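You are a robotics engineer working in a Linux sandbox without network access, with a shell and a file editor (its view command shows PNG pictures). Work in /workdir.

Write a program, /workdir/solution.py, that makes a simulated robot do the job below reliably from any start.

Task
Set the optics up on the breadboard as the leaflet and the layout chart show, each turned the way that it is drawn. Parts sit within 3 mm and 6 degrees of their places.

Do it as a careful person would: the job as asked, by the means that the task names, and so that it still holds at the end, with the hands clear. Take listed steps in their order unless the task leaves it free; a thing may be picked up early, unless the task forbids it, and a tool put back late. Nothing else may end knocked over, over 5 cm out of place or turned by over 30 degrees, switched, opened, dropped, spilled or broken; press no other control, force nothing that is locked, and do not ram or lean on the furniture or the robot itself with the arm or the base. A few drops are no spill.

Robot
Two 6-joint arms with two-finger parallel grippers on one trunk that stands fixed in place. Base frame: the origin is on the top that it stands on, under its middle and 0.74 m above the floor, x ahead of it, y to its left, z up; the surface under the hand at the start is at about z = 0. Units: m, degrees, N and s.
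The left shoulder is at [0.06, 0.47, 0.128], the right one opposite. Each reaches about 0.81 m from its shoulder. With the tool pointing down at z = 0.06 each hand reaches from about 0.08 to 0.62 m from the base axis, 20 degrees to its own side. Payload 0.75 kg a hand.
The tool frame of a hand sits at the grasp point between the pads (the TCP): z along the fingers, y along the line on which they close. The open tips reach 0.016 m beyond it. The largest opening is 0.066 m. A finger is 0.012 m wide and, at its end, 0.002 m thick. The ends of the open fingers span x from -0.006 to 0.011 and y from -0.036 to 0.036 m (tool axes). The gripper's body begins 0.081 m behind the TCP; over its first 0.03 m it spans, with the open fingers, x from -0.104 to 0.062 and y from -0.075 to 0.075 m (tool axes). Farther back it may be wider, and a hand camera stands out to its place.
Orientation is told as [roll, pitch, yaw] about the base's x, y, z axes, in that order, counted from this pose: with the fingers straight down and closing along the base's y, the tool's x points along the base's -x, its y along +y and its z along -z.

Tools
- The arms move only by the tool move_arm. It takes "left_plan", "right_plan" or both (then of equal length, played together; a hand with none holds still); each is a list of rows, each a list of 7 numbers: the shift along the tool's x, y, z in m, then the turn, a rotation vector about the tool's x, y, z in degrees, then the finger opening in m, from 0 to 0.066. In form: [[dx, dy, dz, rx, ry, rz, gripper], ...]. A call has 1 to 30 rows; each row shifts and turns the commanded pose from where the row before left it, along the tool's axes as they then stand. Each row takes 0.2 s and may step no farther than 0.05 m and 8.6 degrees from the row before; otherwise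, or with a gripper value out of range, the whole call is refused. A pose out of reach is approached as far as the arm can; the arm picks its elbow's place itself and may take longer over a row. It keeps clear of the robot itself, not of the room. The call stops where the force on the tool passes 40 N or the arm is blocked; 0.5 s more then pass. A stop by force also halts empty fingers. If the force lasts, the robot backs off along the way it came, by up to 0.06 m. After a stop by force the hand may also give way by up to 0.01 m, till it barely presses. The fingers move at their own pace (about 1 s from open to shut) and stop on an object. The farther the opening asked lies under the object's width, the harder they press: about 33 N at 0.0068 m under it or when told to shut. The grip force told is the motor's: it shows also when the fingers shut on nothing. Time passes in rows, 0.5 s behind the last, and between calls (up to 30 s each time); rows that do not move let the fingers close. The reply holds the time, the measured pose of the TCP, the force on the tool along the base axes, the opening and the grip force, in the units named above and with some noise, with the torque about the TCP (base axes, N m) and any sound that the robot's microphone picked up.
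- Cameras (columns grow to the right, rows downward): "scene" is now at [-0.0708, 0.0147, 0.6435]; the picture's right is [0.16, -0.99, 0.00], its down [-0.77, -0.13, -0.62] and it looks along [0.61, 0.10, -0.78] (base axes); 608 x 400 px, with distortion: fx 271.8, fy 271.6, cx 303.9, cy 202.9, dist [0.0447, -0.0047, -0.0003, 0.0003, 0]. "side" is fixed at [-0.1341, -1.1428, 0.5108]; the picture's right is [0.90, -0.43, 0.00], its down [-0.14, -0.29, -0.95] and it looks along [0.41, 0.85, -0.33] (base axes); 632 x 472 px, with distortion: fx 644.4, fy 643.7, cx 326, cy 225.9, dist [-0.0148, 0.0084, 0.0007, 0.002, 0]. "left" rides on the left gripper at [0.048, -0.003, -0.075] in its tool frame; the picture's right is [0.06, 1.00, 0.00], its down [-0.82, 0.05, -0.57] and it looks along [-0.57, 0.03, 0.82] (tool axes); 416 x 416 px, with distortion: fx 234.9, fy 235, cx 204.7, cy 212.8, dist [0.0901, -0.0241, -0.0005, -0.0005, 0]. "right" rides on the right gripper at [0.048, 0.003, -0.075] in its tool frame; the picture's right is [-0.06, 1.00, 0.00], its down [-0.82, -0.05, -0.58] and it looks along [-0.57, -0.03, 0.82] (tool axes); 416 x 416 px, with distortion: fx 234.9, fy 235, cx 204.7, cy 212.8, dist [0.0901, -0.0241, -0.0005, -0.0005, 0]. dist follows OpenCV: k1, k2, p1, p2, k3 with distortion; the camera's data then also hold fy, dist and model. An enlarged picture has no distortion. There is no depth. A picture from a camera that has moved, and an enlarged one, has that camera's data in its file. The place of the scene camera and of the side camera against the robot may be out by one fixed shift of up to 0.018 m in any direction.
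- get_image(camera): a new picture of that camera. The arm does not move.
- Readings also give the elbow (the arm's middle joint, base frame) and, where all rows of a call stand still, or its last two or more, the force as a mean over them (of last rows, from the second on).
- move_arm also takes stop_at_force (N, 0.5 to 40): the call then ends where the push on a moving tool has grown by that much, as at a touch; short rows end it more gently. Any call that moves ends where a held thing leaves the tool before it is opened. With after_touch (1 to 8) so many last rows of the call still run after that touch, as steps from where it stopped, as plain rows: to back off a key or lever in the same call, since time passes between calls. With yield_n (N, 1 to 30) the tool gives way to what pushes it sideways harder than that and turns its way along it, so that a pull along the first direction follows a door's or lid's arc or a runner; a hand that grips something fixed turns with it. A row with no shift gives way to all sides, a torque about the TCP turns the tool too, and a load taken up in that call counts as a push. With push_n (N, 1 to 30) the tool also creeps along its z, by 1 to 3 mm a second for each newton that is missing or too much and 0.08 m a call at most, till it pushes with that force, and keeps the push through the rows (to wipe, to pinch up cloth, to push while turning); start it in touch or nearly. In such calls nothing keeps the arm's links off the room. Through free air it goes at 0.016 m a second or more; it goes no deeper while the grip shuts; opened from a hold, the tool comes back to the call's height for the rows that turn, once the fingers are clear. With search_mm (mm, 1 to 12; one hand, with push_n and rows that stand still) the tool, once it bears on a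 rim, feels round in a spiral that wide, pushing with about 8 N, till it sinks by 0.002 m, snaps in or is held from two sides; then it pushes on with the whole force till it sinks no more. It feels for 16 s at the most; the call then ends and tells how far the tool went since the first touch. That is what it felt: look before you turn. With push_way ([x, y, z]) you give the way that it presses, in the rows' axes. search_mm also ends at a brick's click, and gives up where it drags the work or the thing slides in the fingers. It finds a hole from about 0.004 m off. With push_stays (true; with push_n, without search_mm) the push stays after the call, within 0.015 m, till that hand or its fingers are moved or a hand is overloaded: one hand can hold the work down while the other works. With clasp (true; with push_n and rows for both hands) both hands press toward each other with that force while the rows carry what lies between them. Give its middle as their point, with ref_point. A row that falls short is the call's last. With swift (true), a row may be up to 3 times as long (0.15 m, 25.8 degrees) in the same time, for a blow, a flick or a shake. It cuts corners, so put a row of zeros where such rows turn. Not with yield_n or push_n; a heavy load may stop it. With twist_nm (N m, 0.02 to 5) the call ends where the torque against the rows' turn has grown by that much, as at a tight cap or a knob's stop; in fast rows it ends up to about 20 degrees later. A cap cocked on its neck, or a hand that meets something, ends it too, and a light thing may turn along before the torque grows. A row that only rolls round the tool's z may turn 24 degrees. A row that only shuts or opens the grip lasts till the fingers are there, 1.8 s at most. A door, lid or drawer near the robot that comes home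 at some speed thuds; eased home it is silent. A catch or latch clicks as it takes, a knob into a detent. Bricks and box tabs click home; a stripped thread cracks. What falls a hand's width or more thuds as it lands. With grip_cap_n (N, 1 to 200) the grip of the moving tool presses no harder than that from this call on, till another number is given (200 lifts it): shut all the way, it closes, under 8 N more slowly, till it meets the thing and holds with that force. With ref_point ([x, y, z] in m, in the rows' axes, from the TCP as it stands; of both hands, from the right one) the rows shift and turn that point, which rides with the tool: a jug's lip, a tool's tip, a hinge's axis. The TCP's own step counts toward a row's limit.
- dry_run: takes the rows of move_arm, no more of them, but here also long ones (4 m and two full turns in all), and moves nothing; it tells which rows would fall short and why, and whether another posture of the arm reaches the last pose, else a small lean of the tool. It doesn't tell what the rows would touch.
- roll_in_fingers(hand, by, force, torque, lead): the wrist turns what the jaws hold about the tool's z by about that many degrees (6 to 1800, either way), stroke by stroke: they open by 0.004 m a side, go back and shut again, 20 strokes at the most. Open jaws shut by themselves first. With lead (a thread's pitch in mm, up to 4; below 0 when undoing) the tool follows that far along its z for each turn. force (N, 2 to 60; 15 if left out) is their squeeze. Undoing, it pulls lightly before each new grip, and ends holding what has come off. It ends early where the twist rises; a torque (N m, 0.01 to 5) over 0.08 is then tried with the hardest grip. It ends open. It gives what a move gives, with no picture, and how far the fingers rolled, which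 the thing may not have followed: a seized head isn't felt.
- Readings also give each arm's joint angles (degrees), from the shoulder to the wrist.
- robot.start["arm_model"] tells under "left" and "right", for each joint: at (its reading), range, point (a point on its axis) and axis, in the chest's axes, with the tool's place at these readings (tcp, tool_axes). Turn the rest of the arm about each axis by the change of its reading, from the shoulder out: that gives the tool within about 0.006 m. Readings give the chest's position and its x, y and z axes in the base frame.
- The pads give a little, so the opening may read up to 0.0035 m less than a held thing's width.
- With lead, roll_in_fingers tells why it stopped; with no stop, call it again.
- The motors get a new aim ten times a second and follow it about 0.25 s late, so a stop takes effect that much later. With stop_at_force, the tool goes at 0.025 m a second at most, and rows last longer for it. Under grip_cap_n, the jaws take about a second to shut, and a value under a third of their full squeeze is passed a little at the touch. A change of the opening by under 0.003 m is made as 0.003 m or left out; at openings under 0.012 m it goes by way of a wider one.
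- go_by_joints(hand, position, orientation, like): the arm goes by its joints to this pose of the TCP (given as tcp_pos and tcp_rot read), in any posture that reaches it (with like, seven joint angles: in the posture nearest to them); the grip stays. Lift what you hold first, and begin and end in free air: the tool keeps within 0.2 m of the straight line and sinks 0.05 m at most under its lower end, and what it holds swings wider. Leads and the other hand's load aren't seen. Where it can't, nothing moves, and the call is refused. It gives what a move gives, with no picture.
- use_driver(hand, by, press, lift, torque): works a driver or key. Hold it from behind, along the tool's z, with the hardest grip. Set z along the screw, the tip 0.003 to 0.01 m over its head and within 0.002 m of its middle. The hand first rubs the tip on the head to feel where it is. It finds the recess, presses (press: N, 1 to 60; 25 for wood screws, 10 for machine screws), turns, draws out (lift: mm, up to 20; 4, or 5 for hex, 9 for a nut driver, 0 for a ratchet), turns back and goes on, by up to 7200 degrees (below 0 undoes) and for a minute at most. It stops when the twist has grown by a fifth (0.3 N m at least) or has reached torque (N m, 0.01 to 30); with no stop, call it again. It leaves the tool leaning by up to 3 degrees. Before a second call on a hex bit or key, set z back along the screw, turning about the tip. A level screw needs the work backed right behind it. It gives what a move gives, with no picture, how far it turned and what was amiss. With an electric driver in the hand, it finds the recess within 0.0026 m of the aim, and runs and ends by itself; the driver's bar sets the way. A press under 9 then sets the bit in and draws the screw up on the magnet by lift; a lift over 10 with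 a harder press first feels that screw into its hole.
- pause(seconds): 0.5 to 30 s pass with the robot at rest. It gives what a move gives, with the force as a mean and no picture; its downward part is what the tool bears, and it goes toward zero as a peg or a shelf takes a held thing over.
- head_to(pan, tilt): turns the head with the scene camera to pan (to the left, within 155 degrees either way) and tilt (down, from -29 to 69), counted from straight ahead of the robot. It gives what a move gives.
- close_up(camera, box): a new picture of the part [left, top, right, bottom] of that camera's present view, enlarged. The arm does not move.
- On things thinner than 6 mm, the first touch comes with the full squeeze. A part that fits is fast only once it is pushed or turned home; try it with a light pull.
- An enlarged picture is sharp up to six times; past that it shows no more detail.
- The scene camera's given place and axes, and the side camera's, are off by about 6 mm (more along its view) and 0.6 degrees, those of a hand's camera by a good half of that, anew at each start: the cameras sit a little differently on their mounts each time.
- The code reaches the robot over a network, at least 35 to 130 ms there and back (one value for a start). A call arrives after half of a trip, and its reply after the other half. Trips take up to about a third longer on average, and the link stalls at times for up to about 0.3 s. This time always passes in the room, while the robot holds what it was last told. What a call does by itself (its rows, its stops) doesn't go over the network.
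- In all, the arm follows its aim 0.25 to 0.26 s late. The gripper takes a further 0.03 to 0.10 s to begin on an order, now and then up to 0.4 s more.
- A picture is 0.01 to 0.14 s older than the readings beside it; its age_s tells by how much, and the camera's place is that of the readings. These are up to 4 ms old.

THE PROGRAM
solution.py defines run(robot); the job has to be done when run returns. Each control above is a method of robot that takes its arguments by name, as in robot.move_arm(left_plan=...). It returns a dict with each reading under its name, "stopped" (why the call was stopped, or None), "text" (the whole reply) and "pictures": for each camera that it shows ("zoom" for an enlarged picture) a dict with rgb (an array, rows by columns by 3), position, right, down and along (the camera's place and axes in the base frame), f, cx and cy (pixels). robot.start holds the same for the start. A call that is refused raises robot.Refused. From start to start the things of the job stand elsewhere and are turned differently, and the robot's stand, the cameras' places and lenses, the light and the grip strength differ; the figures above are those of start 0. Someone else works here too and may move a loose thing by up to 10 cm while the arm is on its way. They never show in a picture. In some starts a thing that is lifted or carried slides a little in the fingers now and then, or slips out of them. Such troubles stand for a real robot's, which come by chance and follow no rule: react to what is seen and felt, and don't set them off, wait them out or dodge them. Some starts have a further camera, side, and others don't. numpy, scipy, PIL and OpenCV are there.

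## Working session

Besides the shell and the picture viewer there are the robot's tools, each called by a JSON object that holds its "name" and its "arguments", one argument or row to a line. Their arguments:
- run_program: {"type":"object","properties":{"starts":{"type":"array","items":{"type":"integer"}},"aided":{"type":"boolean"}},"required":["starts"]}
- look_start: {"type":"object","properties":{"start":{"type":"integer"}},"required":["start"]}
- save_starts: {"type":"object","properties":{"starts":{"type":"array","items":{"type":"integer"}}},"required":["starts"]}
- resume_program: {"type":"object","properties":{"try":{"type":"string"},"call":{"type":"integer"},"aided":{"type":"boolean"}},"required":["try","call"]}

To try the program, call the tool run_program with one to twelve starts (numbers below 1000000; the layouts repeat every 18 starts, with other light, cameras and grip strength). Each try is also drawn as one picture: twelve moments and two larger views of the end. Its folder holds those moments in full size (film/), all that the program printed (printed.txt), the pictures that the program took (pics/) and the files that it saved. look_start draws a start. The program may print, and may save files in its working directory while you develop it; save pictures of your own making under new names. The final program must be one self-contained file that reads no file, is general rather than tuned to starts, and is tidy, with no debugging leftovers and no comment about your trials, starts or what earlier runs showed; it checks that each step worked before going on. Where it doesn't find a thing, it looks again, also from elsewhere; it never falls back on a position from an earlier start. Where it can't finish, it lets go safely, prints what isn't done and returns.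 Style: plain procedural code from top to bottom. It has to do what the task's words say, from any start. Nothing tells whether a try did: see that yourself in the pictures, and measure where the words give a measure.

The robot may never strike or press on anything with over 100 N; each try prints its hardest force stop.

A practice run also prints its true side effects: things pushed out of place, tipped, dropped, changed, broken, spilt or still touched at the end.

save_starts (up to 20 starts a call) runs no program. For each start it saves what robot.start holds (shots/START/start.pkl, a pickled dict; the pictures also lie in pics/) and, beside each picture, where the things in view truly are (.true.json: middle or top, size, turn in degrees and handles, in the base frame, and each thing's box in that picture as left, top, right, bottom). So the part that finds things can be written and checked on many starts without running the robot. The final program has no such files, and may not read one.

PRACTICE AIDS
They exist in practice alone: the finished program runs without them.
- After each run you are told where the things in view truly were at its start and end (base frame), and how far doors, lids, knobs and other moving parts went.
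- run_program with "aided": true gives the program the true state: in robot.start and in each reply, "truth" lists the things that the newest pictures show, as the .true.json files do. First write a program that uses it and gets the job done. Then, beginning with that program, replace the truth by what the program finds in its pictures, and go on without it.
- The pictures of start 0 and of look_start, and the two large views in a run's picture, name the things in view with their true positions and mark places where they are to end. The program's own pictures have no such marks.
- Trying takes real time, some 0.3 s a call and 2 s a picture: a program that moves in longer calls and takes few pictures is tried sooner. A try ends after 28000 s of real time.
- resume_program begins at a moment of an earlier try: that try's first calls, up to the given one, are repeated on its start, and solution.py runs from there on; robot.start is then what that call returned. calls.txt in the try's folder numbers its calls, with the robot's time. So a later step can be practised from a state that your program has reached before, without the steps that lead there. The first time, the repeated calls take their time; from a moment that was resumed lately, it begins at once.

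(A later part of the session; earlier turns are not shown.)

View /workdir/runs/051_start521/film.png

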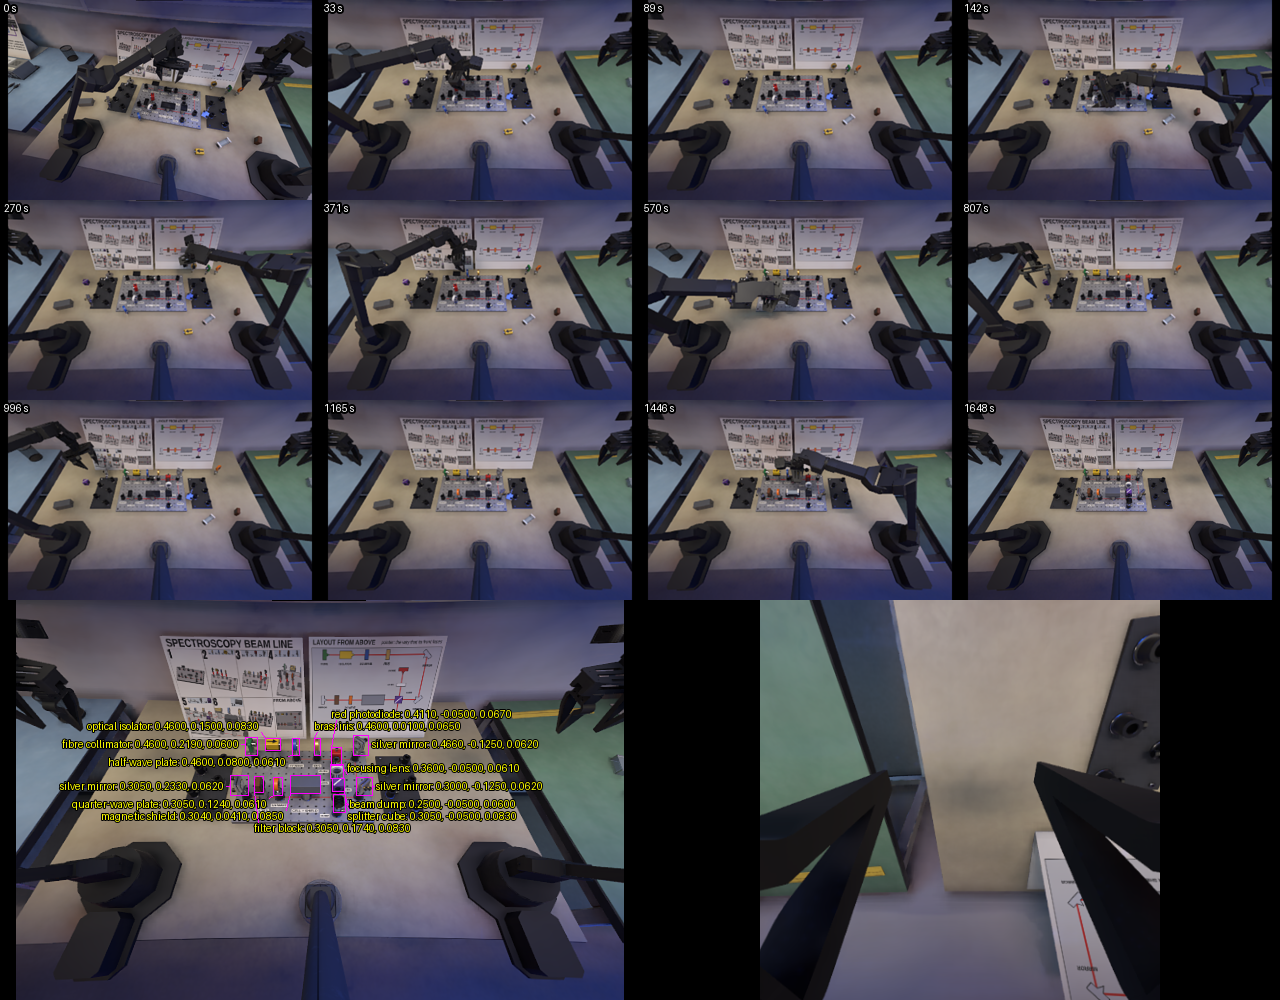

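```bash
cd /workdir; wc -l src/*.py; cat src/g_find.py
```

```text
   107 src/a_geo.py
   145 src/b_shapes.py
   239 src/c_models.py
   357 src/d_arm.py
   221 src/e_vision.py
   190 src/f_calibrate.py
   402 src/g_find.py
   131 src/h_survey.py
   324 src/i_plan.py
   405 src/j_act.py
  2521 total
from f_calibrate import *


# ---------------------------------------------------------------------------------------- finding the parts

# Paints against the board's white labels: hue (degrees), saturation, brightness (logarithm), each with its
# spread, and how much a match tells.
PAINTS = {
    'red': (2, 4, 0.7, 0.12, -0.6, 0.35, 1), 'orange': (22, 3.5, 0.74, 0.1, -0.3, 0.3, 1),
    'brass': (38, 3.5, 0.55, 0.1, -0.55, 0.35, 1), 'yellow': (45, 3.5, 0.69, 0.11, -0.35, 0.35, 1),
    'green': (141, 12, 0.48, 0.13, -0.9, 0.35, 1), 'blue': (226, 5, 0.66, 0.09, -0.55, 0.3, 1),
    'purple': (267, 6, 0.5, 0.1, -0.65, 0.4, 1), 'brown': (18, 6, 0.46, 0.08, -0.95, 0.35, 1),
    'black': (0, 999, 0.15, 0.3, -2.7, 0.6, 0.5), 'white': (0, 999, 0.06, 0.08, -0.05, 0.17, 0.5),
    'grey': (0, 999, 0.06, 0.05, -0.95, 0.22, 0.5), 'steel': (0, 999, 0.1, 0.15, -0.85, 0.22, 0.25),
    'bright': (0, 999, 0.1, 0.3, -0.55, 0.35, 1.25),
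}
SLANTS = 8
TEMPLATE_WAYS = directions(300)


def white_level(views):
    """The colour that a camera gives to the board's white labels."""
    points = model_of('bench')['skin']['at'][model_of('bench')['skin']['paint'] == 'white']
    colours = np.concatenate([sample(view['rgb'], project(view, points)[None])[0][inside(view, project(view, points))]
                              for view in views]).astype(float)
    return np.median(colours[colours.sum(1) >= np.percentile(colours.sum(1), 60)], axis=0)


def hues(rgb, white):
    """Hue, saturation and the logarithm of brightness."""
    hsv = cv2.cvtColor(((rgb + 4.0) / (white + 4.0)).astype('f4'), cv2.COLOR_RGB2HSV)
    return hsv[..., 0], hsv[..., 1], np.log(hsv[..., 2])


def paint_match(colours, paint):
    """From 0 to 1: how much the colours look like the paint."""
    if paint not in PAINTS:
        return np.zeros(colours[0].shape, 'f4')
    hue, hue_spread, saturation, saturation_spread, brightness, brightness_spread, _ = PAINTS[paint]
    off = ((((colours[0] - hue + 180) % 360 - 180) / hue_spread) ** 2
           + ((colours[1] - saturation) / saturation_spread) ** 2
           + ((colours[2] - brightness) / brightness_spread) ** 2)
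    return 1 / (1 + (off / 5) ** 3)


def local_mean(image, sigma):
    small = cv2.resize(image, None, fx=0.25, fy=0.25, interpolation=cv2.INTER_AREA)
    return cv2.resize(cv2.GaussianBlur(small, (0, 0), sigma / 4), image.shape[::-1])


def silhouette(view, things, paint):
    """Where the view shows the pieces of the things that have this paint."""
    mask = np.zeros(view['rgb'].shape[:2], 'u1')
    for thing in things:
        for piece in thing['model']['pieces']:
            if piece['paint'] == paint:
                corners = project(view, carry(thing['T'], piece['points'])).round().clip(-9999, 9999).astype('i4')
                cv2.fillConvexPoly(mask, cv2.convexHull(corners), 1)
    return mask


def slant_of(normals):
    return np.round(np.arctan2(normals[..., 1], normals[..., 0]) / np.pi * SLANTS).astype(int) % SLANTS


def coarse(scores):
    """A map of scores at half the size, in hundredths."""
    return (100 * scores[::2, ::2]).clip(-127, 127).astype('i1')


def evidence(rig, view, known):
    """Maps of the edges of each slant, and of each paint, that the known things don't account for.

    The view has one pixel to the millimetre; the maps have half of that.
    """
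    gx, gy = slopes(view)
    explained = np.zeros((SLANTS, *gx.shape[:2]), 'u1')
    for thing in known:
        uv, normal = edge_pixels(thing, visible_edges(thing, view, []), view)
        explained[slant_of(normal), uv[:, 1].round().astype(int), uv[:, 0].round().astype(int)] = 1
    colours = hues(cv2.blur(view['rgb'], (2, 2)), rig['white'][view['camera']])
    square, paint_maps, blank = np.ones((3, 3)), [], ~view['covered']
    for paint in PAINTS:
        match = paint_match(colours, paint)
        if paint != 'steel':
            used = silhouette(view, known, paint)
            same = cv2.morphologyEx((match > 0.15).astype('u1'), cv2.MORPH_CLOSE, np.ones((5, 5))) & used
            blank |= cv2.erode(same, square) > 0
            match *= 1 - 0.8 * cv2.dilate(used, square)
        paint_maps.append(coarse(PAINTS[paint][-1] * (match - local_mean(match, 30) - 0.3 * (1 - match))))
    edge_maps = []
    for slant, angle in enumerate(np.arange(SLANTS) * np.pi / SLANTS):
        across, sure = edge_strength(gx, gy, float(np.cos(angle)), float(np.sin(angle)))
        ridge = across > 1.04 * cv2.blur(across, (5, 5))
        used = cv2.dilate(explained[[slant - 1, slant, (slant + 1) % SLANTS]].max(0), square)
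        there = cv2.GaussianBlur(cv2.dilate(sure * ridge * (1 - used) * ~blank, square), (0, 0), 0.7)
        chance = local_mean(there, 8).clip(0.15, 0.65)
        odds = there * np.log(0.7 / chance) + (1 - there) * (1 - used) * np.log(0.3 / (1 - chance))
        edge_maps.append(coarse(odds / 2))
    maps = np.stack([*edge_maps, *paint_maps, 0 * edge_maps[0]]) * ~blank[::2, ::2]
    return dict(view, f=view['f'] / 2, c=view['c'] / 2, maps=maps)


@lru_cache(None)
def templates_of(kind):
    """For each direction of view: some edge points, mostly of the outline, and some painted points, with weights."""
    model, rows = model_of(kind), []
    edges, skin = model['edges'], model['skin']
    layer = np.array([SLANTS + [*PAINTS, paint].index(paint) for paint in skin['paint']])
    for way in TEMPLATE_WAYS:
        eye = model['centre'] + 0.6 * way
        k, facing = facing_edges(model, eye), skin['normal'] @ way
        j = np.flatnonzero(facing > 0.1)
        hidden = shadowed(model, np.r_[edges['at'][k] + edges['lift'][k], skin['at'][j] + MM * way], eye)
        k, j = k[~hidden[:len(k)]], j[~hidden[len(k):]]
        across, behind = np.cross(edges['way'][k], way), eye + 1.3 * (edges['at'][k] - eye)
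        covered = [shadowed(model, behind + side * 0.002 * unit(across), eye) for side in (1, -1)]
        span = np.cumsum(edges['weight'][k] * length(across) * np.where(covered[0] & covered[1], 0.3, 1))
        area = np.cumsum(skin['weight'] * facing[j])
        k = k[np.searchsorted(span, (np.arange(56) + 0.5) / 56 * span[-1])]
        j = j[np.searchsorted(area, (np.arange(28) + 0.5) / 28 * area[-1])]
        rows.append((edges['at'][k], edges['way'][k], span[-1] / 56, skin['at'][j], layer[j], area[-1] / 28))
    return [np.array(column) for column in zip(*rows)]


def scan(chart, kind, poses, reach):
    """Slides each pose level over the evidence, by up to so many cells. Returns the best scores and their poses."""
    centre, M = model_of(kind)['centre'], inverse(chart['T']) @ poses
    way = ((inverse(M)[:, :3, 3] - centre) @ TEMPLATE_WAYS.T).argmax(1)
    edge_at, edge_way, edge_weight, skin_at, layer, skin_weight = [column[way] for column in templates_of(kind)]
    uv, normal = edge_normals(chart, carry(M, edge_at), edge_way @ np.swapaxes(M[:, :3, :3], 1, 2))
    uv = np.concatenate([uv, pixels(chart, carry(M, skin_at))], 1).round().astype(int) - reach
    layer, side, split = np.c_[slant_of(normal), layer], 2 * reach + 1, normal.shape[1]
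    windows = np.lib.stride_tricks.sliding_window_view(chart['maps'], (side, side), (1, 2))
    u, v = uv[..., 0].clip(0, windows.shape[2] - 1), uv[..., 1].clip(0, windows.shape[1] - 1)
    scores, slides = np.zeros(len(poses)), np.zeros((len(poses), 2))
    for i in range(len(poses)):
        values = windows[layer[i], v[i], u[i]]
        total = (values[:split].sum(0, dtype='i2') * np.float32(edge_weight[i])
                 + values[split:].sum(0, dtype='i2') * np.float32(skin_weight[i] / 6))
        best = total.argmax()
        scores[i], slides[i] = total.flat[best] / 100, (best % side - reach, best // side - reach)
    middles = carry(poses, centre)
    rays = np.c_[(project(chart, middles) + slides - chart['c']) / chart['f'], np.ones(len(poses))]
    rays = rays @ chart['T'][:3, :3].T
    moved = eye_of(chart) + rays * ((middles - eye_of(chart)) / rays)[:, 2:]
    return scores, shift(*(moved - middles).T) @ poses


def mismatch(kind, poses, T):
    """How far a part at each of the poses is from looking like the part at T."""
    probes = model_of(kind)['centre'] + 0.02 * np.r_[np.eye(3), -np.eye(3)]
    return np.min([length(carry(poses, probes) - carry(twin, probes)).max(-1) for twin in look_alikes(kind, T)], 0)


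def best_distinct(kind, scores, poses, count, apart=0.012):
    """The best-scoring poses that differ from one another."""
    scores, chosen = scores.copy(), []
    while len(chosen) < count and np.isfinite(scores).any():
        chosen.append(scores.argmax())
        scores[mismatch(kind, poses, poses[chosen[-1]]) < apart] = -np.inf
    return chosen


def grounded(kind, T, eye):
    """The part slid along the line of sight till it rests on the bench."""
    ray = unit(carry(T, model_of(kind)['centre']) - eye)
    slides = np.arange(-0.04, 0.03, 0.001)
    poses = shift(*(slides[:, None] * ray / -ray[2]).T) @ T
    points = carry(poses, outline_of(kind))
    room = np.minimum(distance(model_of('bench'), points) + MM, points[..., 2] - plate_height(points)).min(1)
    return poses[(-5 * room.clip(None, 0) - slides).argmin()]


def near(T, place=0.003, lean=4.0, facing=6.0, height=None):
    """A prior for a fit: the thing is at T, give or take so many metres and degrees."""
    doubt = np.r_[place, place, height or place, np.radians([lean, lean, facing])]
    axes = np.kron(np.eye(2), T[:3, :3])
    return T, axes.T @ np.diag(4 / doubt ** 2) @ axes


def upright(T):
    return T[..., 2, 2] > 0.995


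def shown_edges(thing, view, others, tolerance):
    """A thing's visible edge points, each with its place and slant in the picture, its length and whether it shows."""
    k, edges = visible_edges(thing, view, others), thing['model']['edges']
    if not len(k):
        return np.zeros((0, 3)), np.zeros((0, 4)), np.zeros(0), np.zeros(0)
    points, (uv, normal) = carry(thing['T'], edges['at'][k]), edge_pixels(thing, k, view)
    reach = max(1.0, tolerance * pixels_per_metre(view, points.mean(0)))
    miss, sure = find_edges(view, uv, normal, reach)
    lengths = edges['weight'][k] * length(np.cross(edges['way'][k] @ thing['T'][:3, :3].T, unit(points - eye_of(view))))
    slant = np.c_[normal[:, 0] ** 2 - normal[:, 1] ** 2, 2 * normal[:, 0] * normal[:, 1]]
    return points, np.c_[uv, slant], lengths, sure * (np.abs(miss) < reach)


def paint_score(rig, thing, view, others):
    skin, ray = thing['model']['skin'], unit(carry(inverse(thing['T']), eye_of(view)) - thing['model']['centre'])
    j = np.flatnonzero(skin['normal'] @ ray > 0.2)
    j = j[in_sight(view, carry(thing['T'], skin['at'][j] + MM * ray), [thing, *others])]
    if not len(j):
        return 0.0
    rgb = sample(view['rgb'], project(view, carry(thing['T'], skin['at'][j]))[None])
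    colours, area = hues(rgb, rig['white'][view['camera']]), skin['weight'] * (skin['normal'][j] @ ray)
    score = sum(PAINTS[paint][-1] * (area * (skin['paint'][j] == paint)) @ (paint_match(colours, paint)[0] - 0.5)
                for paint in PAINTS if paint in skin['paint'][j]) / 6
    return np.clip(score, -np.inf if vivid_paints(thing['kind']) else -20, 60)


def judge(rig, thing, view, others):
    """Scores a thing by the edges that show, less those that don't, and by its paint; also tells what share shows.

    Edges that the bench has anyway tell nothing, and those of the bench that it ought to hide speak against it.
    """
    if 'bench' not in view:
        view['bench'] = shown_edges(rig['fixtures'][0], view, [], 0.001)
    _, spots, lengths, shows = shown_edges(thing, view, others, 0.0005)
    scale = pixels_per_metre(view, middle_of(thing))
    close = length(view['bench'][1][:, :2] - project(view, middle_of(thing))) < 1.2 * thing['model']['radius'] * scale
    behind, bench_spots, bench_lengths, bench_shows = [column[close] for column in view['bench']]
    units = np.repeat((1 / scale, 0.003), 2)
    same = cdist(spots * units, bench_spots * units) < 0.0018
    back, new = inverse(thing['T']), lengths * ~same.any(1)
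    covered = shadowed(thing['model'], carry(back, behind), carry(back, eye_of(view))) & ~same.any(0)
    through = max(0, (bench_lengths * covered) @ (bench_shows - 0.35))
    return dict(thing, score=new @ (shows - 0.3) - through + paint_score(rig, thing, view, others),
                share=new @ shows / (new.sum() + 20))


def judge_resting(rig, thing, views, others):
    """Scores a resting part in views that may disagree slightly; one that has tipped over needs more proof."""
    reaches, prior = (3, 2, 1.5) * (len(views) > 1), near(thing['T'], 0.001, 1, 1)
    verdicts = [judge(rig, fit(thing, [view], others, reaches, prior), view, others) for view in views]
    score, share = np.mean([(verdict['score'], verdict['share']) for verdict in verdicts], axis=0)
    usual = thing['kind'] == 'mirror' or upright(thing['T'])
    return dict(thing, share=share, score=score if usual else score - 0.15 * abs(score) - 10)


def refine(rig, thing, view, others, reach=0.004):
    """Fits a resting part in one view, and scores it."""
    T = righted(thing['kind'], thing['T'])
    reaches = np.geomspace(max(2, reach * pixels_per_metre(view, middle_of(thing))), 1.5, 6)
    prior = near(T, 0.005, 0.5, 10, 0.002) if upright(T) else near(T, 0.006, 8, 10, 0.004)
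    return judge_resting(rig, fit(dict(thing, T=T), [view], others, reaches, prior), [view], others)


def polish(rig, thing, view, others, rounds=12):
    """Fits again from the part turned about and from nearby poses, since parallel edges can mislead a fit."""
    random, centre = np.random.default_rng(0), shift(*thing['model']['centre'])
    sizes = (0.0015, 0.0015, 0, 0, 0, 0.07) if upright(thing['T']) else (0.0015, 0.0015, 0.0015, 0.06, 0.06, 0.1)
    steps = [turn('z', 180)] * (thing['kind'] in POSTED and thing['kind'] not in TWO_FACED)
    for step in steps + [centre @ nudge(random.normal(0, sizes)) @ inverse(centre) for _ in range(rounds)]:
        other = refine(rig, dict(thing, T=thing['T'] @ step), view, others, 0.002)
        thing = max(thing, other, key=lambda candidate: candidate['score'])
    return thing


def orient(rig, thing, views, others):
    """Turns a part's marks, or its post, the way that the views show. Marks that are missed may be underneath."""
    if thing['kind'] in FOUR_SIDED or (thing['kind'] in POSTED and upright(thing['T'])):
        return thing
    rolled = [dict(thing, T=T) for T in thing['T'] @ rolls_of(thing['kind'])]
    if thing['kind'] in POSTED:
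        rolled[1:] = [fit(other, views, others, (6, 4, 3, 2, 1.5, 1.5), near(other['T'], 0.004, 6, 6))
                      for other in rolled[1:]]
    scores = [sum(judge(rig, other, view, others)['score'] for view in views) - 4 * other['T'][2, 2]
              for other in rolled]
    return judge_resting(rig, rolled[np.argmax(scores) if max(scores) > scores[0] + 20 else 0], views, others)


@lru_cache(None)
def likely_poses(kind, thorough):
    """The ways in which a part may lie about: at rest on a flat top or, if thorough, also leaning on something."""
    ways, others = resting_ways(kind), directions(90)
    if kind in POSTED:
        ways, others = ways[ways[:, 2] > -0.5], others[np.abs(others[:, 2] + 0.1) < 0.8]
    elif kind in FOUR_SIDED:
        ways = ways[(ways[:, 2] > 0.9) | (ways[:, 0] > 0.9)]
    poses = rested(kind, np.r_[ways, others] if thorough else ways, np.arange(0, 360, 12))
    return poses[best_distinct(kind, -np.arange(len(poses), dtype=float), poses, len(poses), 0.003)]


@lru_cache(None)
def vivid_paints(kind):
    paints = list(model_of(kind)['skin']['paint'])
    return [paint for paint in PAINTS if PAINTS[paint][1] < 90 and paints.count(paint) > 60]


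def promising(chart, kind, point):
    """Whether there are enough unexplained edges, and enough of the part's colour, near the point."""
    u, v = project(chart, point).astype(int)
    maps = chart['maps'][:, max(0, v - 30):v + 30, max(0, u - 30):u + 30]
    coloured = all((maps[SLANTS + [*PAINTS].index(paint)] > 15).sum() > 25 for paint in vivid_paints(kind))
    return coloured and (maps[:SLANTS] > 20).sum() > 60


def rocked(kind, T, degrees):
    """The pose turned a little every way about the part's middle; an upright part only turns about the vertical."""
    steps = spread(degrees, degrees)
    turns = lattice((0,), (0,), spread(degrees, degrees / 2)) if upright(T) else lattice(steps, steps, steps)
    middle = shift(*carry(T, model_of(kind)['centre']))
    return middle @ pose(Rotation.from_rotvec(turns, degrees=True).as_matrix()) @ inverse(middle) @ T


def known_things(rig, but=None):
    return [rig['fixtures'][0], *known_parts(rig, but)]


def fits_in(kind, poses, things):
    """Whether a part at each of the poses stays out of the things."""
    return clearances(carry(poses, model_of(kind)['middles']), 0, things)[:, :-1].min(1, initial=FAR) > -0.001


def convincing(thing):
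    """Whether a fit is good enough to be taken for a part."""
    return thing['score'] + 300 * (thing['share'] - 0.3) > 90


def stands_free(thing, others):
    """Whether a fit keeps out of the table and the other things. The bench's model lacks the holders' bores."""
    others = [other for other in others if {other['kind'], thing['kind']} != {'shield', 'vapour cell'}]
    room = clearances(carry(thing['T'], outline_of(thing['kind']))[None], 0, others)[0]
    return (room > [-0.0105 if other['kind'] == 'bench' else -0.0035 for other in others] + [-0.006]).all()


def by_score(things):
    return sorted(things, key=lambda thing: -thing['score'])


def shortlist(kind, scores, poses, count, apart):
    """The best poses that differ from one another, and the best pose at each of the other promising places."""
    chosen, middles = best_distinct(kind, scores, poses, count, apart), carry(poses, model_of(kind)['centre'])
    for i in np.argsort(-scores)[:(scores > 0).sum()]:
        if len(chosen) < count + 30 and length(middles[chosen] - middles[i]).min() > 0.03:
            chosen.append(i)
    return poses[chosen]


def rough_poses(rig, chart, kind, spots, reach, thorough):
    """Poses in which the part's outline and paint match the evidence, on the table and the plates or on a tray."""
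    trays = np.array(TRAYS)[:, :3] * MM
    places = np.r_[np.c_[spots, plate_height(spots)], trays[cdist(trays[:, :2], spots).min(1) < reach + 0.025]]
    leads, count = [], 120 if kind == 'mirror' else 30
    for place in places:
        if promising(chart, kind, place + (0, 0, 0.025)):
            poses = shift(*place) @ likely_poses(kind, thorough or kind == 'mirror')
            scores, poses = scan(chart, kind, poses, round(reach / 0.002))
            scores[~fits_in(kind, poses, surroundings(rig)[1:])] = -np.inf
            leads += [(scores[i], poses[i]) for i in best_distinct(kind, scores, poses, max(4, 30 // len(places)))]
    if not leads:
        return []
    scans = [scan(chart, kind, rocked(kind, grounded(kind, T, eye_of(chart)), 7), 3)
             for T in shortlist(kind, *map(np.array, zip(*leads)), count, 0.004)]
    leads = [(scores.max(), poses[scores.argmax()]) for scores, poses in scans]
    return shortlist(kind, *map(np.array, zip(*leads)), count // 3, 0.008)


def search(rig, view, kinds, spots, reach, thorough=False):
    """The best fits of each kind of part within reach of the spots, in a view; parts that are known are left out."""
    known, eye = known_things(rig), eye_of(view)
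    shadows = np.r_[spots, eye[:2] + (spots - eye[:2]) * eye[2] / (eye[2] - 0.1)]
    chart = evidence(rig, from_above([view], shadows.min(0) - 0.11, shadows.max(0) + 0.11, 1000), known)
    found = []
    for kind in kinds:
        seats = [goal['T'] for goal in open_goals(rig)
                 if goal['kind'] == kind and length(spots - goal['T'][:2, 3]).min() < reach + 0.015]
        fits = by_score(refine(rig, body(kind, T), view, known)
                        for T in [*seats, *rough_poses(rig, chart, kind, spots, reach, thorough)])
        found += [orient(rig, polish(rig, thing, view, known), [view], known)
                  for thing in fits[:8 if kind == 'mirror' else 3]]
    return by_score(found)


def table_spots(rig):
    """Points 64 mm apart all over the free part of the table."""
    spots = lattice(spread(TABLE[0], 0.064), spread(TABLE[1], 0.064), (0.02,))
    return spots[clearances(spots[:, None], 0, rig['fixtures'][1:])[:, :-1].min(1) > -0.012, :2]


def find_easels(rig, view):
    """Adds the two stands with the leaflet and the chart, which show as bright sheets, to the fixtures."""
    lens, base = rig['lens'], rig['fixtures'][1]['T']
    bright = cv2.GaussianBlur(np.log(lens['rgb'].min(2) + 10.0), (0, 0), 1)
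    along = np.linspace(0.05, 0.95, 12)
    rim = np.r_[np.c_[0 * along, 2 * along - 1], np.c_[0 * along, 2 * along - 1],
                np.c_[along, 0 * along + 1], np.c_[along, 0 * along - 1]]
    inward = np.repeat([(0.03, 0), (0.03, 0), (0, -0.035), (0, 0.035)], len(along), axis=0)
    inner, outer = [(rim + side * inward) @ [(0.16, 0, 0.265), (0, 0.21, 0)] for side in (1, -1)]
    x, y, facing = lattice(np.arange(0.38, 0.68, 0.006), spread(0.48, 0.008), spread(16, 2)).T
    guesses, scores = base @ shift(x, y) @ turn('z', facing), []
    for some in np.array_split(guesses, 20):
        a, b = [sample(bright, project(lens, carry(some, points))) for points in (inner, outer)]
        scores.append((a - b).clip(-0.3, 0.3).sum(1) + 0.3 * a.sum(1))
    scores = np.concatenate(scores)
    for _ in range(2):
        best = scores.argmax()
        scores[np.abs(y - y[best]) < 0.36] = -np.inf
        prior = near(guesses[best], 0.01, 0.05, 3, 0.0002)
        easel = fit(body('easel', guesses[best]), [view], rig['fixtures'][:1], (12, 8, 4, 2), prior)
        rig['fixtures'].append(dict(easel, T=easel['T'] @ shift(-SHEET)))
```

```bash
cd /workdir; cat src/h_survey.py; sed -n 165,239p src/c_models.py
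```

```text
from g_find import *


# ------------------------------------------------------------------------------- keeping track of the parts

def lost_kinds(rig):
    return [*dict.fromkeys(part['kind'] for part in rig['parts'] if part['T'] is None)]


def weigh(rig, thing, views):
    """Fits a part to several views at once, and scores it."""
    known = known_things(rig)
    prior = near(thing['T'], 0.005, 0.7, 10, 0.003) if upright(thing['T']) else near(thing['T'], 0.006, 8, 10, 0.006)
    thing = judge_resting(rig, fit(thing, views, known, np.geomspace(9, 1.5, 6), prior), views, known)
    return dict(thing, score=thing['score'] - 200 * (not stands_free(thing, known)))


def beyond_doubt(fits, views):
    """Whether the best fit is good, and clearly better than every different one."""
    best = fits[0]
    rivals = [thing['score'] for thing in fits if length(middle_of(thing) - middle_of(best)) < 0.03
              and (thing['kind'] != best['kind'] or mismatch(best['kind'], thing['T'], best['T']) > 0.012)]
    seen_enough = len(views) > 1 or (upright(best['T']) and best['kind'] != 'beam dump')
    clear = best['share'] > 0.55 or best['score'] > 140
    return seen_enough and clear and best['score'] > max([70, *np.multiply(rivals, 1.15)])


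def examine(rig, lead):
    """Takes a close look, from up to three sides, at what seems to be a part. A part found there becomes known."""
    point, views, fits = middle_of(lead), [], [lead]
    while len(views) < 3:
        view = look_at(rig, point, views)
        if view is None and any(earlier['camera'] == 'scene' for earlier in views):
            break
        if view is None:
            park_both(rig)
            view = scene_view(rig, point, 0.075)
        views.append(view)
        puzzled = len(views) > 1 and not convincing(fits[0])
        kinds = lost_kinds(rig) if puzzled else [fits[0]['kind']]
        fits = fits[:5] + search(rig, view, kinds, point[None, :2], 0.024, puzzled)[:6]
        fits = by_score(weigh(rig, thing, views) for thing in fits)
        fits[0] = orient(rig, fits[0], views, known_things(rig)) if fits[0]['score'] > 0 else fits[0]
        if beyond_doubt(fits, views) or (len(views) > 1 and fits[0]['share'] < 0.25):
            break
        if fits[0]['share'] > 0.3:
            point = middle_of(fits[0])
    TRACE('exam', views[-1], fits[0], known_things(rig), np.r_[middle_of(fits[0]), np.radians([len(views), fits[0]['T'][2, 2], lead['score']])])
    if convincing(fits[0]):
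        lost = [part for part in rig['parts'] if part['T'] is None and part['kind'] == fits[0]['kind']]
        regain(lost[0], fits[0]['T'])


def follow_leads(rig, leads, least):
    """Examines the best leads for each kind of part that is still missing."""
    tried = []
    for lead in leads:
        kind, point = lead['kind'], middle_of(lead)
        same = [middle_of(other) for other in tried if other['kind'] == kind]
        fresh = all(length(point - other) > 0.025 for other in same + [*map(middle_of, known_parts(rig))])
        if kind in lost_kinds(rig) and fresh and lead['score'] > least and len(same) < (5 if kind == 'mirror' else 2):
            tried.append(lead)
            examine(rig, lead)


def table_map(rig):
    """The whole table as the scene camera shows it with the arms out of the way."""
    park_both(rig)
    return from_above(table_views(rig), -TABLE - (0.04, 0.15), TABLE + (0.09, 0.15), 1600)


def survey(rig, view):
    """Finds the parts whose places are not known: in the map of the table, and then by looking round with the hands."""
    spots = table_spots(rig)
    vivid = [kind for kind in lost_kinds(rig) if vivid_paints(kind)]
    follow_leads(rig, search(rig, view, vivid, spots, 0.032), 15)
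    follow_leads(rig, search(rig, view, lost_kinds(rig), spots, 0.032), 25)
    places = lattice((0.1, -0.1, -0.3, 0.3), (-0.1, 0.1, -0.32, 0.32, -0.54, 0.54))
    lasts = np.reshape([part['last'][:2, 3] for part in rig['parts'] if part['T'] is None and 'last' in part], (-1, 2))
    for place in places[np.argsort(cdist(places, lasts).min(1, initial=9), kind='stable')]:
        nearby = spots[length(spots - place) < 0.17]
        wide = look_at(rig, np.r_[place, 0.06], radius=1.0) if lost_kinds(rig) and len(nearby) > 8 else None
        if wide is not None:
            follow_leads(rig, search(rig, wide, lost_kinds(rig), nearby, 0.032), 30)
    if lost_kinds(rig):
        follow_leads(rig, search(rig, view, lost_kinds(rig), spots, 0.032, True), 15)
    rig['unfound'] = lost_kinds(rig)


def most_central(views, part):
    return min(views, key=lambda view: length(project(view, middle_of(part)) - np.array(view['rgb'].shape[1::-1]) / 2))


def appearance(rig, part, view):
    """The colours of points on a part as the scene camera shows them; those out of sight are not numbers."""
    skin = part['model']['skin']
    ray = unit(carry(inverse(part['T']), eye_of(view)) - part['model']['centre'])
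    points = carry(part['T'], skin['at'] + MM * ray)[skin['normal'] @ ray > 0.2]
    colours = np.sqrt(sample(cv2.blur(view['rgb'], (3, 3)), project(view, points)[None])[0] / rig['white']['scene'])
    colours[~in_sight(view, points, [part, *known_things(rig, part)])] = np.nan
    return colours


def looks_changed(rig, part, view):
    before, part['mark'] = part['mark'], appearance(rig, part, view)
    change = [] if before is None else length(part['mark'] - before)
    if np.isfinite(change).sum() > 15 and np.nanmean(change) > 0.05: TRACE('change', part['kind'], round(np.nanmean(change), 3))
    return np.isfinite(change).sum() > 15 and np.nanmean(change) > 0.1


def looks_askew(rig, part, view):
    """Whether a part that was put in its place clearly shows outside it."""
    others = known_things(rig, part)
    seen = refine(rig, part, view, others)
    gain = seen['score'] - judge_resting(rig, part, [view], others)['score']
    TRACE('askew', part['kind'], gap(part['T'], seen['T']), round(seen['share'], 2), round(gain))
    return gain > 20 and not installed(seen)


def review(rig):
    """Checks that every part looks as it did before, and finds again those that don't."""
    park_both(rig)
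    wide = [scene_view(rig, np.array([0, y, 0.03]), 0.3) for y in (-0.38, 0, 0.38)]
    close = [scene_view(rig, np.array([0, y, 0.07]), 0.135) for y in (-0.09, 0.09)]
    doubtful = [part for part in known_parts(rig) if looks_changed(rig, part, most_central(wide, part))
                or (installed(part) and looks_askew(rig, part, most_central(close, part)))]
    for part in doubtful:
        lose(part, part['T'])
        examine(rig, body(part['kind'], part['last'], score=0))
    if doubtful and lost_kinds(rig):
        raise Mishap(f'the {lost_kinds(rig)[0]} is not where it was')
    """The pose and, for a part that is the same at both ends, the pose turned about."""
    return T @ turn('z', np.array([0, 180] if kind in TWO_FACED else [0]))


def in_place(part, goal):
    """Whether the part is where the goal wants it."""
    if part['T'] is None or part['kind'] != goal['kind']:
        return False
    miss = gap(twins(goal['kind'], goal['T']), part['T'])
    return bool(((length(miss[:, :3]) < 0.003) & (length(miss[:, 3:]) < np.radians(4))).any())


def installed(part):
    return any(in_place(part, goal) for goal in GOALS)


def open_goals(rig):
    return [goal for goal in GOALS if not any(in_place(part, goal) for part in rig['parts'])]


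def look_alikes(kind, T):
    """The poses in which a part looks just as it does in this one."""
    return T @ rolls_of(kind) if kind in FOUR_SIDED else twins(kind, T)


def righted(kind, T):
    """Of the poses in which a part looks the same, the one that is most nearly upright."""
    return max(look_alikes(kind, T), key=lambda alike: round(alike[2, 2], 6))


def lose(part, T):
    """Marks a part's place as unknown; T is where it was last."""
    part.update(T=None, last=T)


def regain(part, T):
    """Gives a part the pose in which it is seen: of all that look alike, the one with least turn and slide of foot."""
    poses = look_alikes(part['kind'], T)
    change = gap(part.get('last', T), poses)
    part.update(T=poses[(length(change[:, 3:]) + length(change[:, :3]) / 0.05).argmin()], mark=None)


@lru_cache(None)
def rolls_of(kind):
    """The turns that leave the outline of a box-like part, or of a part's head, as it is, beginning with none."""
    if kind in POSTED:
        return shift(z=0.062) @ turn('x', np.arange(0, 360, 90)) @ shift(z=-0.062)
    model, turns = model_of(kind), pose(Rotation.create_group('O').as_matrix())
    size, centre = np.ptp(model['corners'], axis=0), shift(*model['centre'])
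    turns = turns[length(np.abs(turns[:, :3, :3]) @ size - size) < MM]
    return centre @ turns[np.argsort(-np.trace(turns, axis1=1, axis2=2))] @ inverse(centre)


@lru_cache(None)
def resting_ways(kind):
    """The directions in a part's frame that can point up when it rests on a flat top, upright first."""
    model = model_of(kind)
    solids = [piece['points'] for piece in model['pieces'] if piece['facing'] is None]
    weight_centre = np.average(model['middles'], axis=0, weights=[ConvexHull(points).volume for points in solids])
    flats, others = -ConvexHull(model['corners']).equations[:, :3], directions(2000)
    flat_height, other_height = [((weight_centre - model['corners']) @ ups.T).max(0) for ups in (flats, others)]
    ways = [np.array([0, 0, 1.0])]
    for i in np.argsort(flat_height):
        steady = flat_height[i] <= other_height[others @ flats[i] > 0.98].min()
        if steady and (kind in POSTED or np.abs(flats[i]).max() > 0.99) and max(flats[i] @ way for way in ways) < 0.97:
            ways.append(flats[i])
    return np.array(ways)


def rested(kind, ways, facings):
    """Poses of a part with these ways up and these turns, its middle over the origin and its lowest point on z = 0."""
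    model = model_of(kind)
    T = stack(turn('z', facings)[None] @ inverse(heading(ways))[:, None]) @ shift(*-model['centre'])
    T[:, 2, 3] -= carry(T, model['corners'])[..., 2].min(1)
    return T
```

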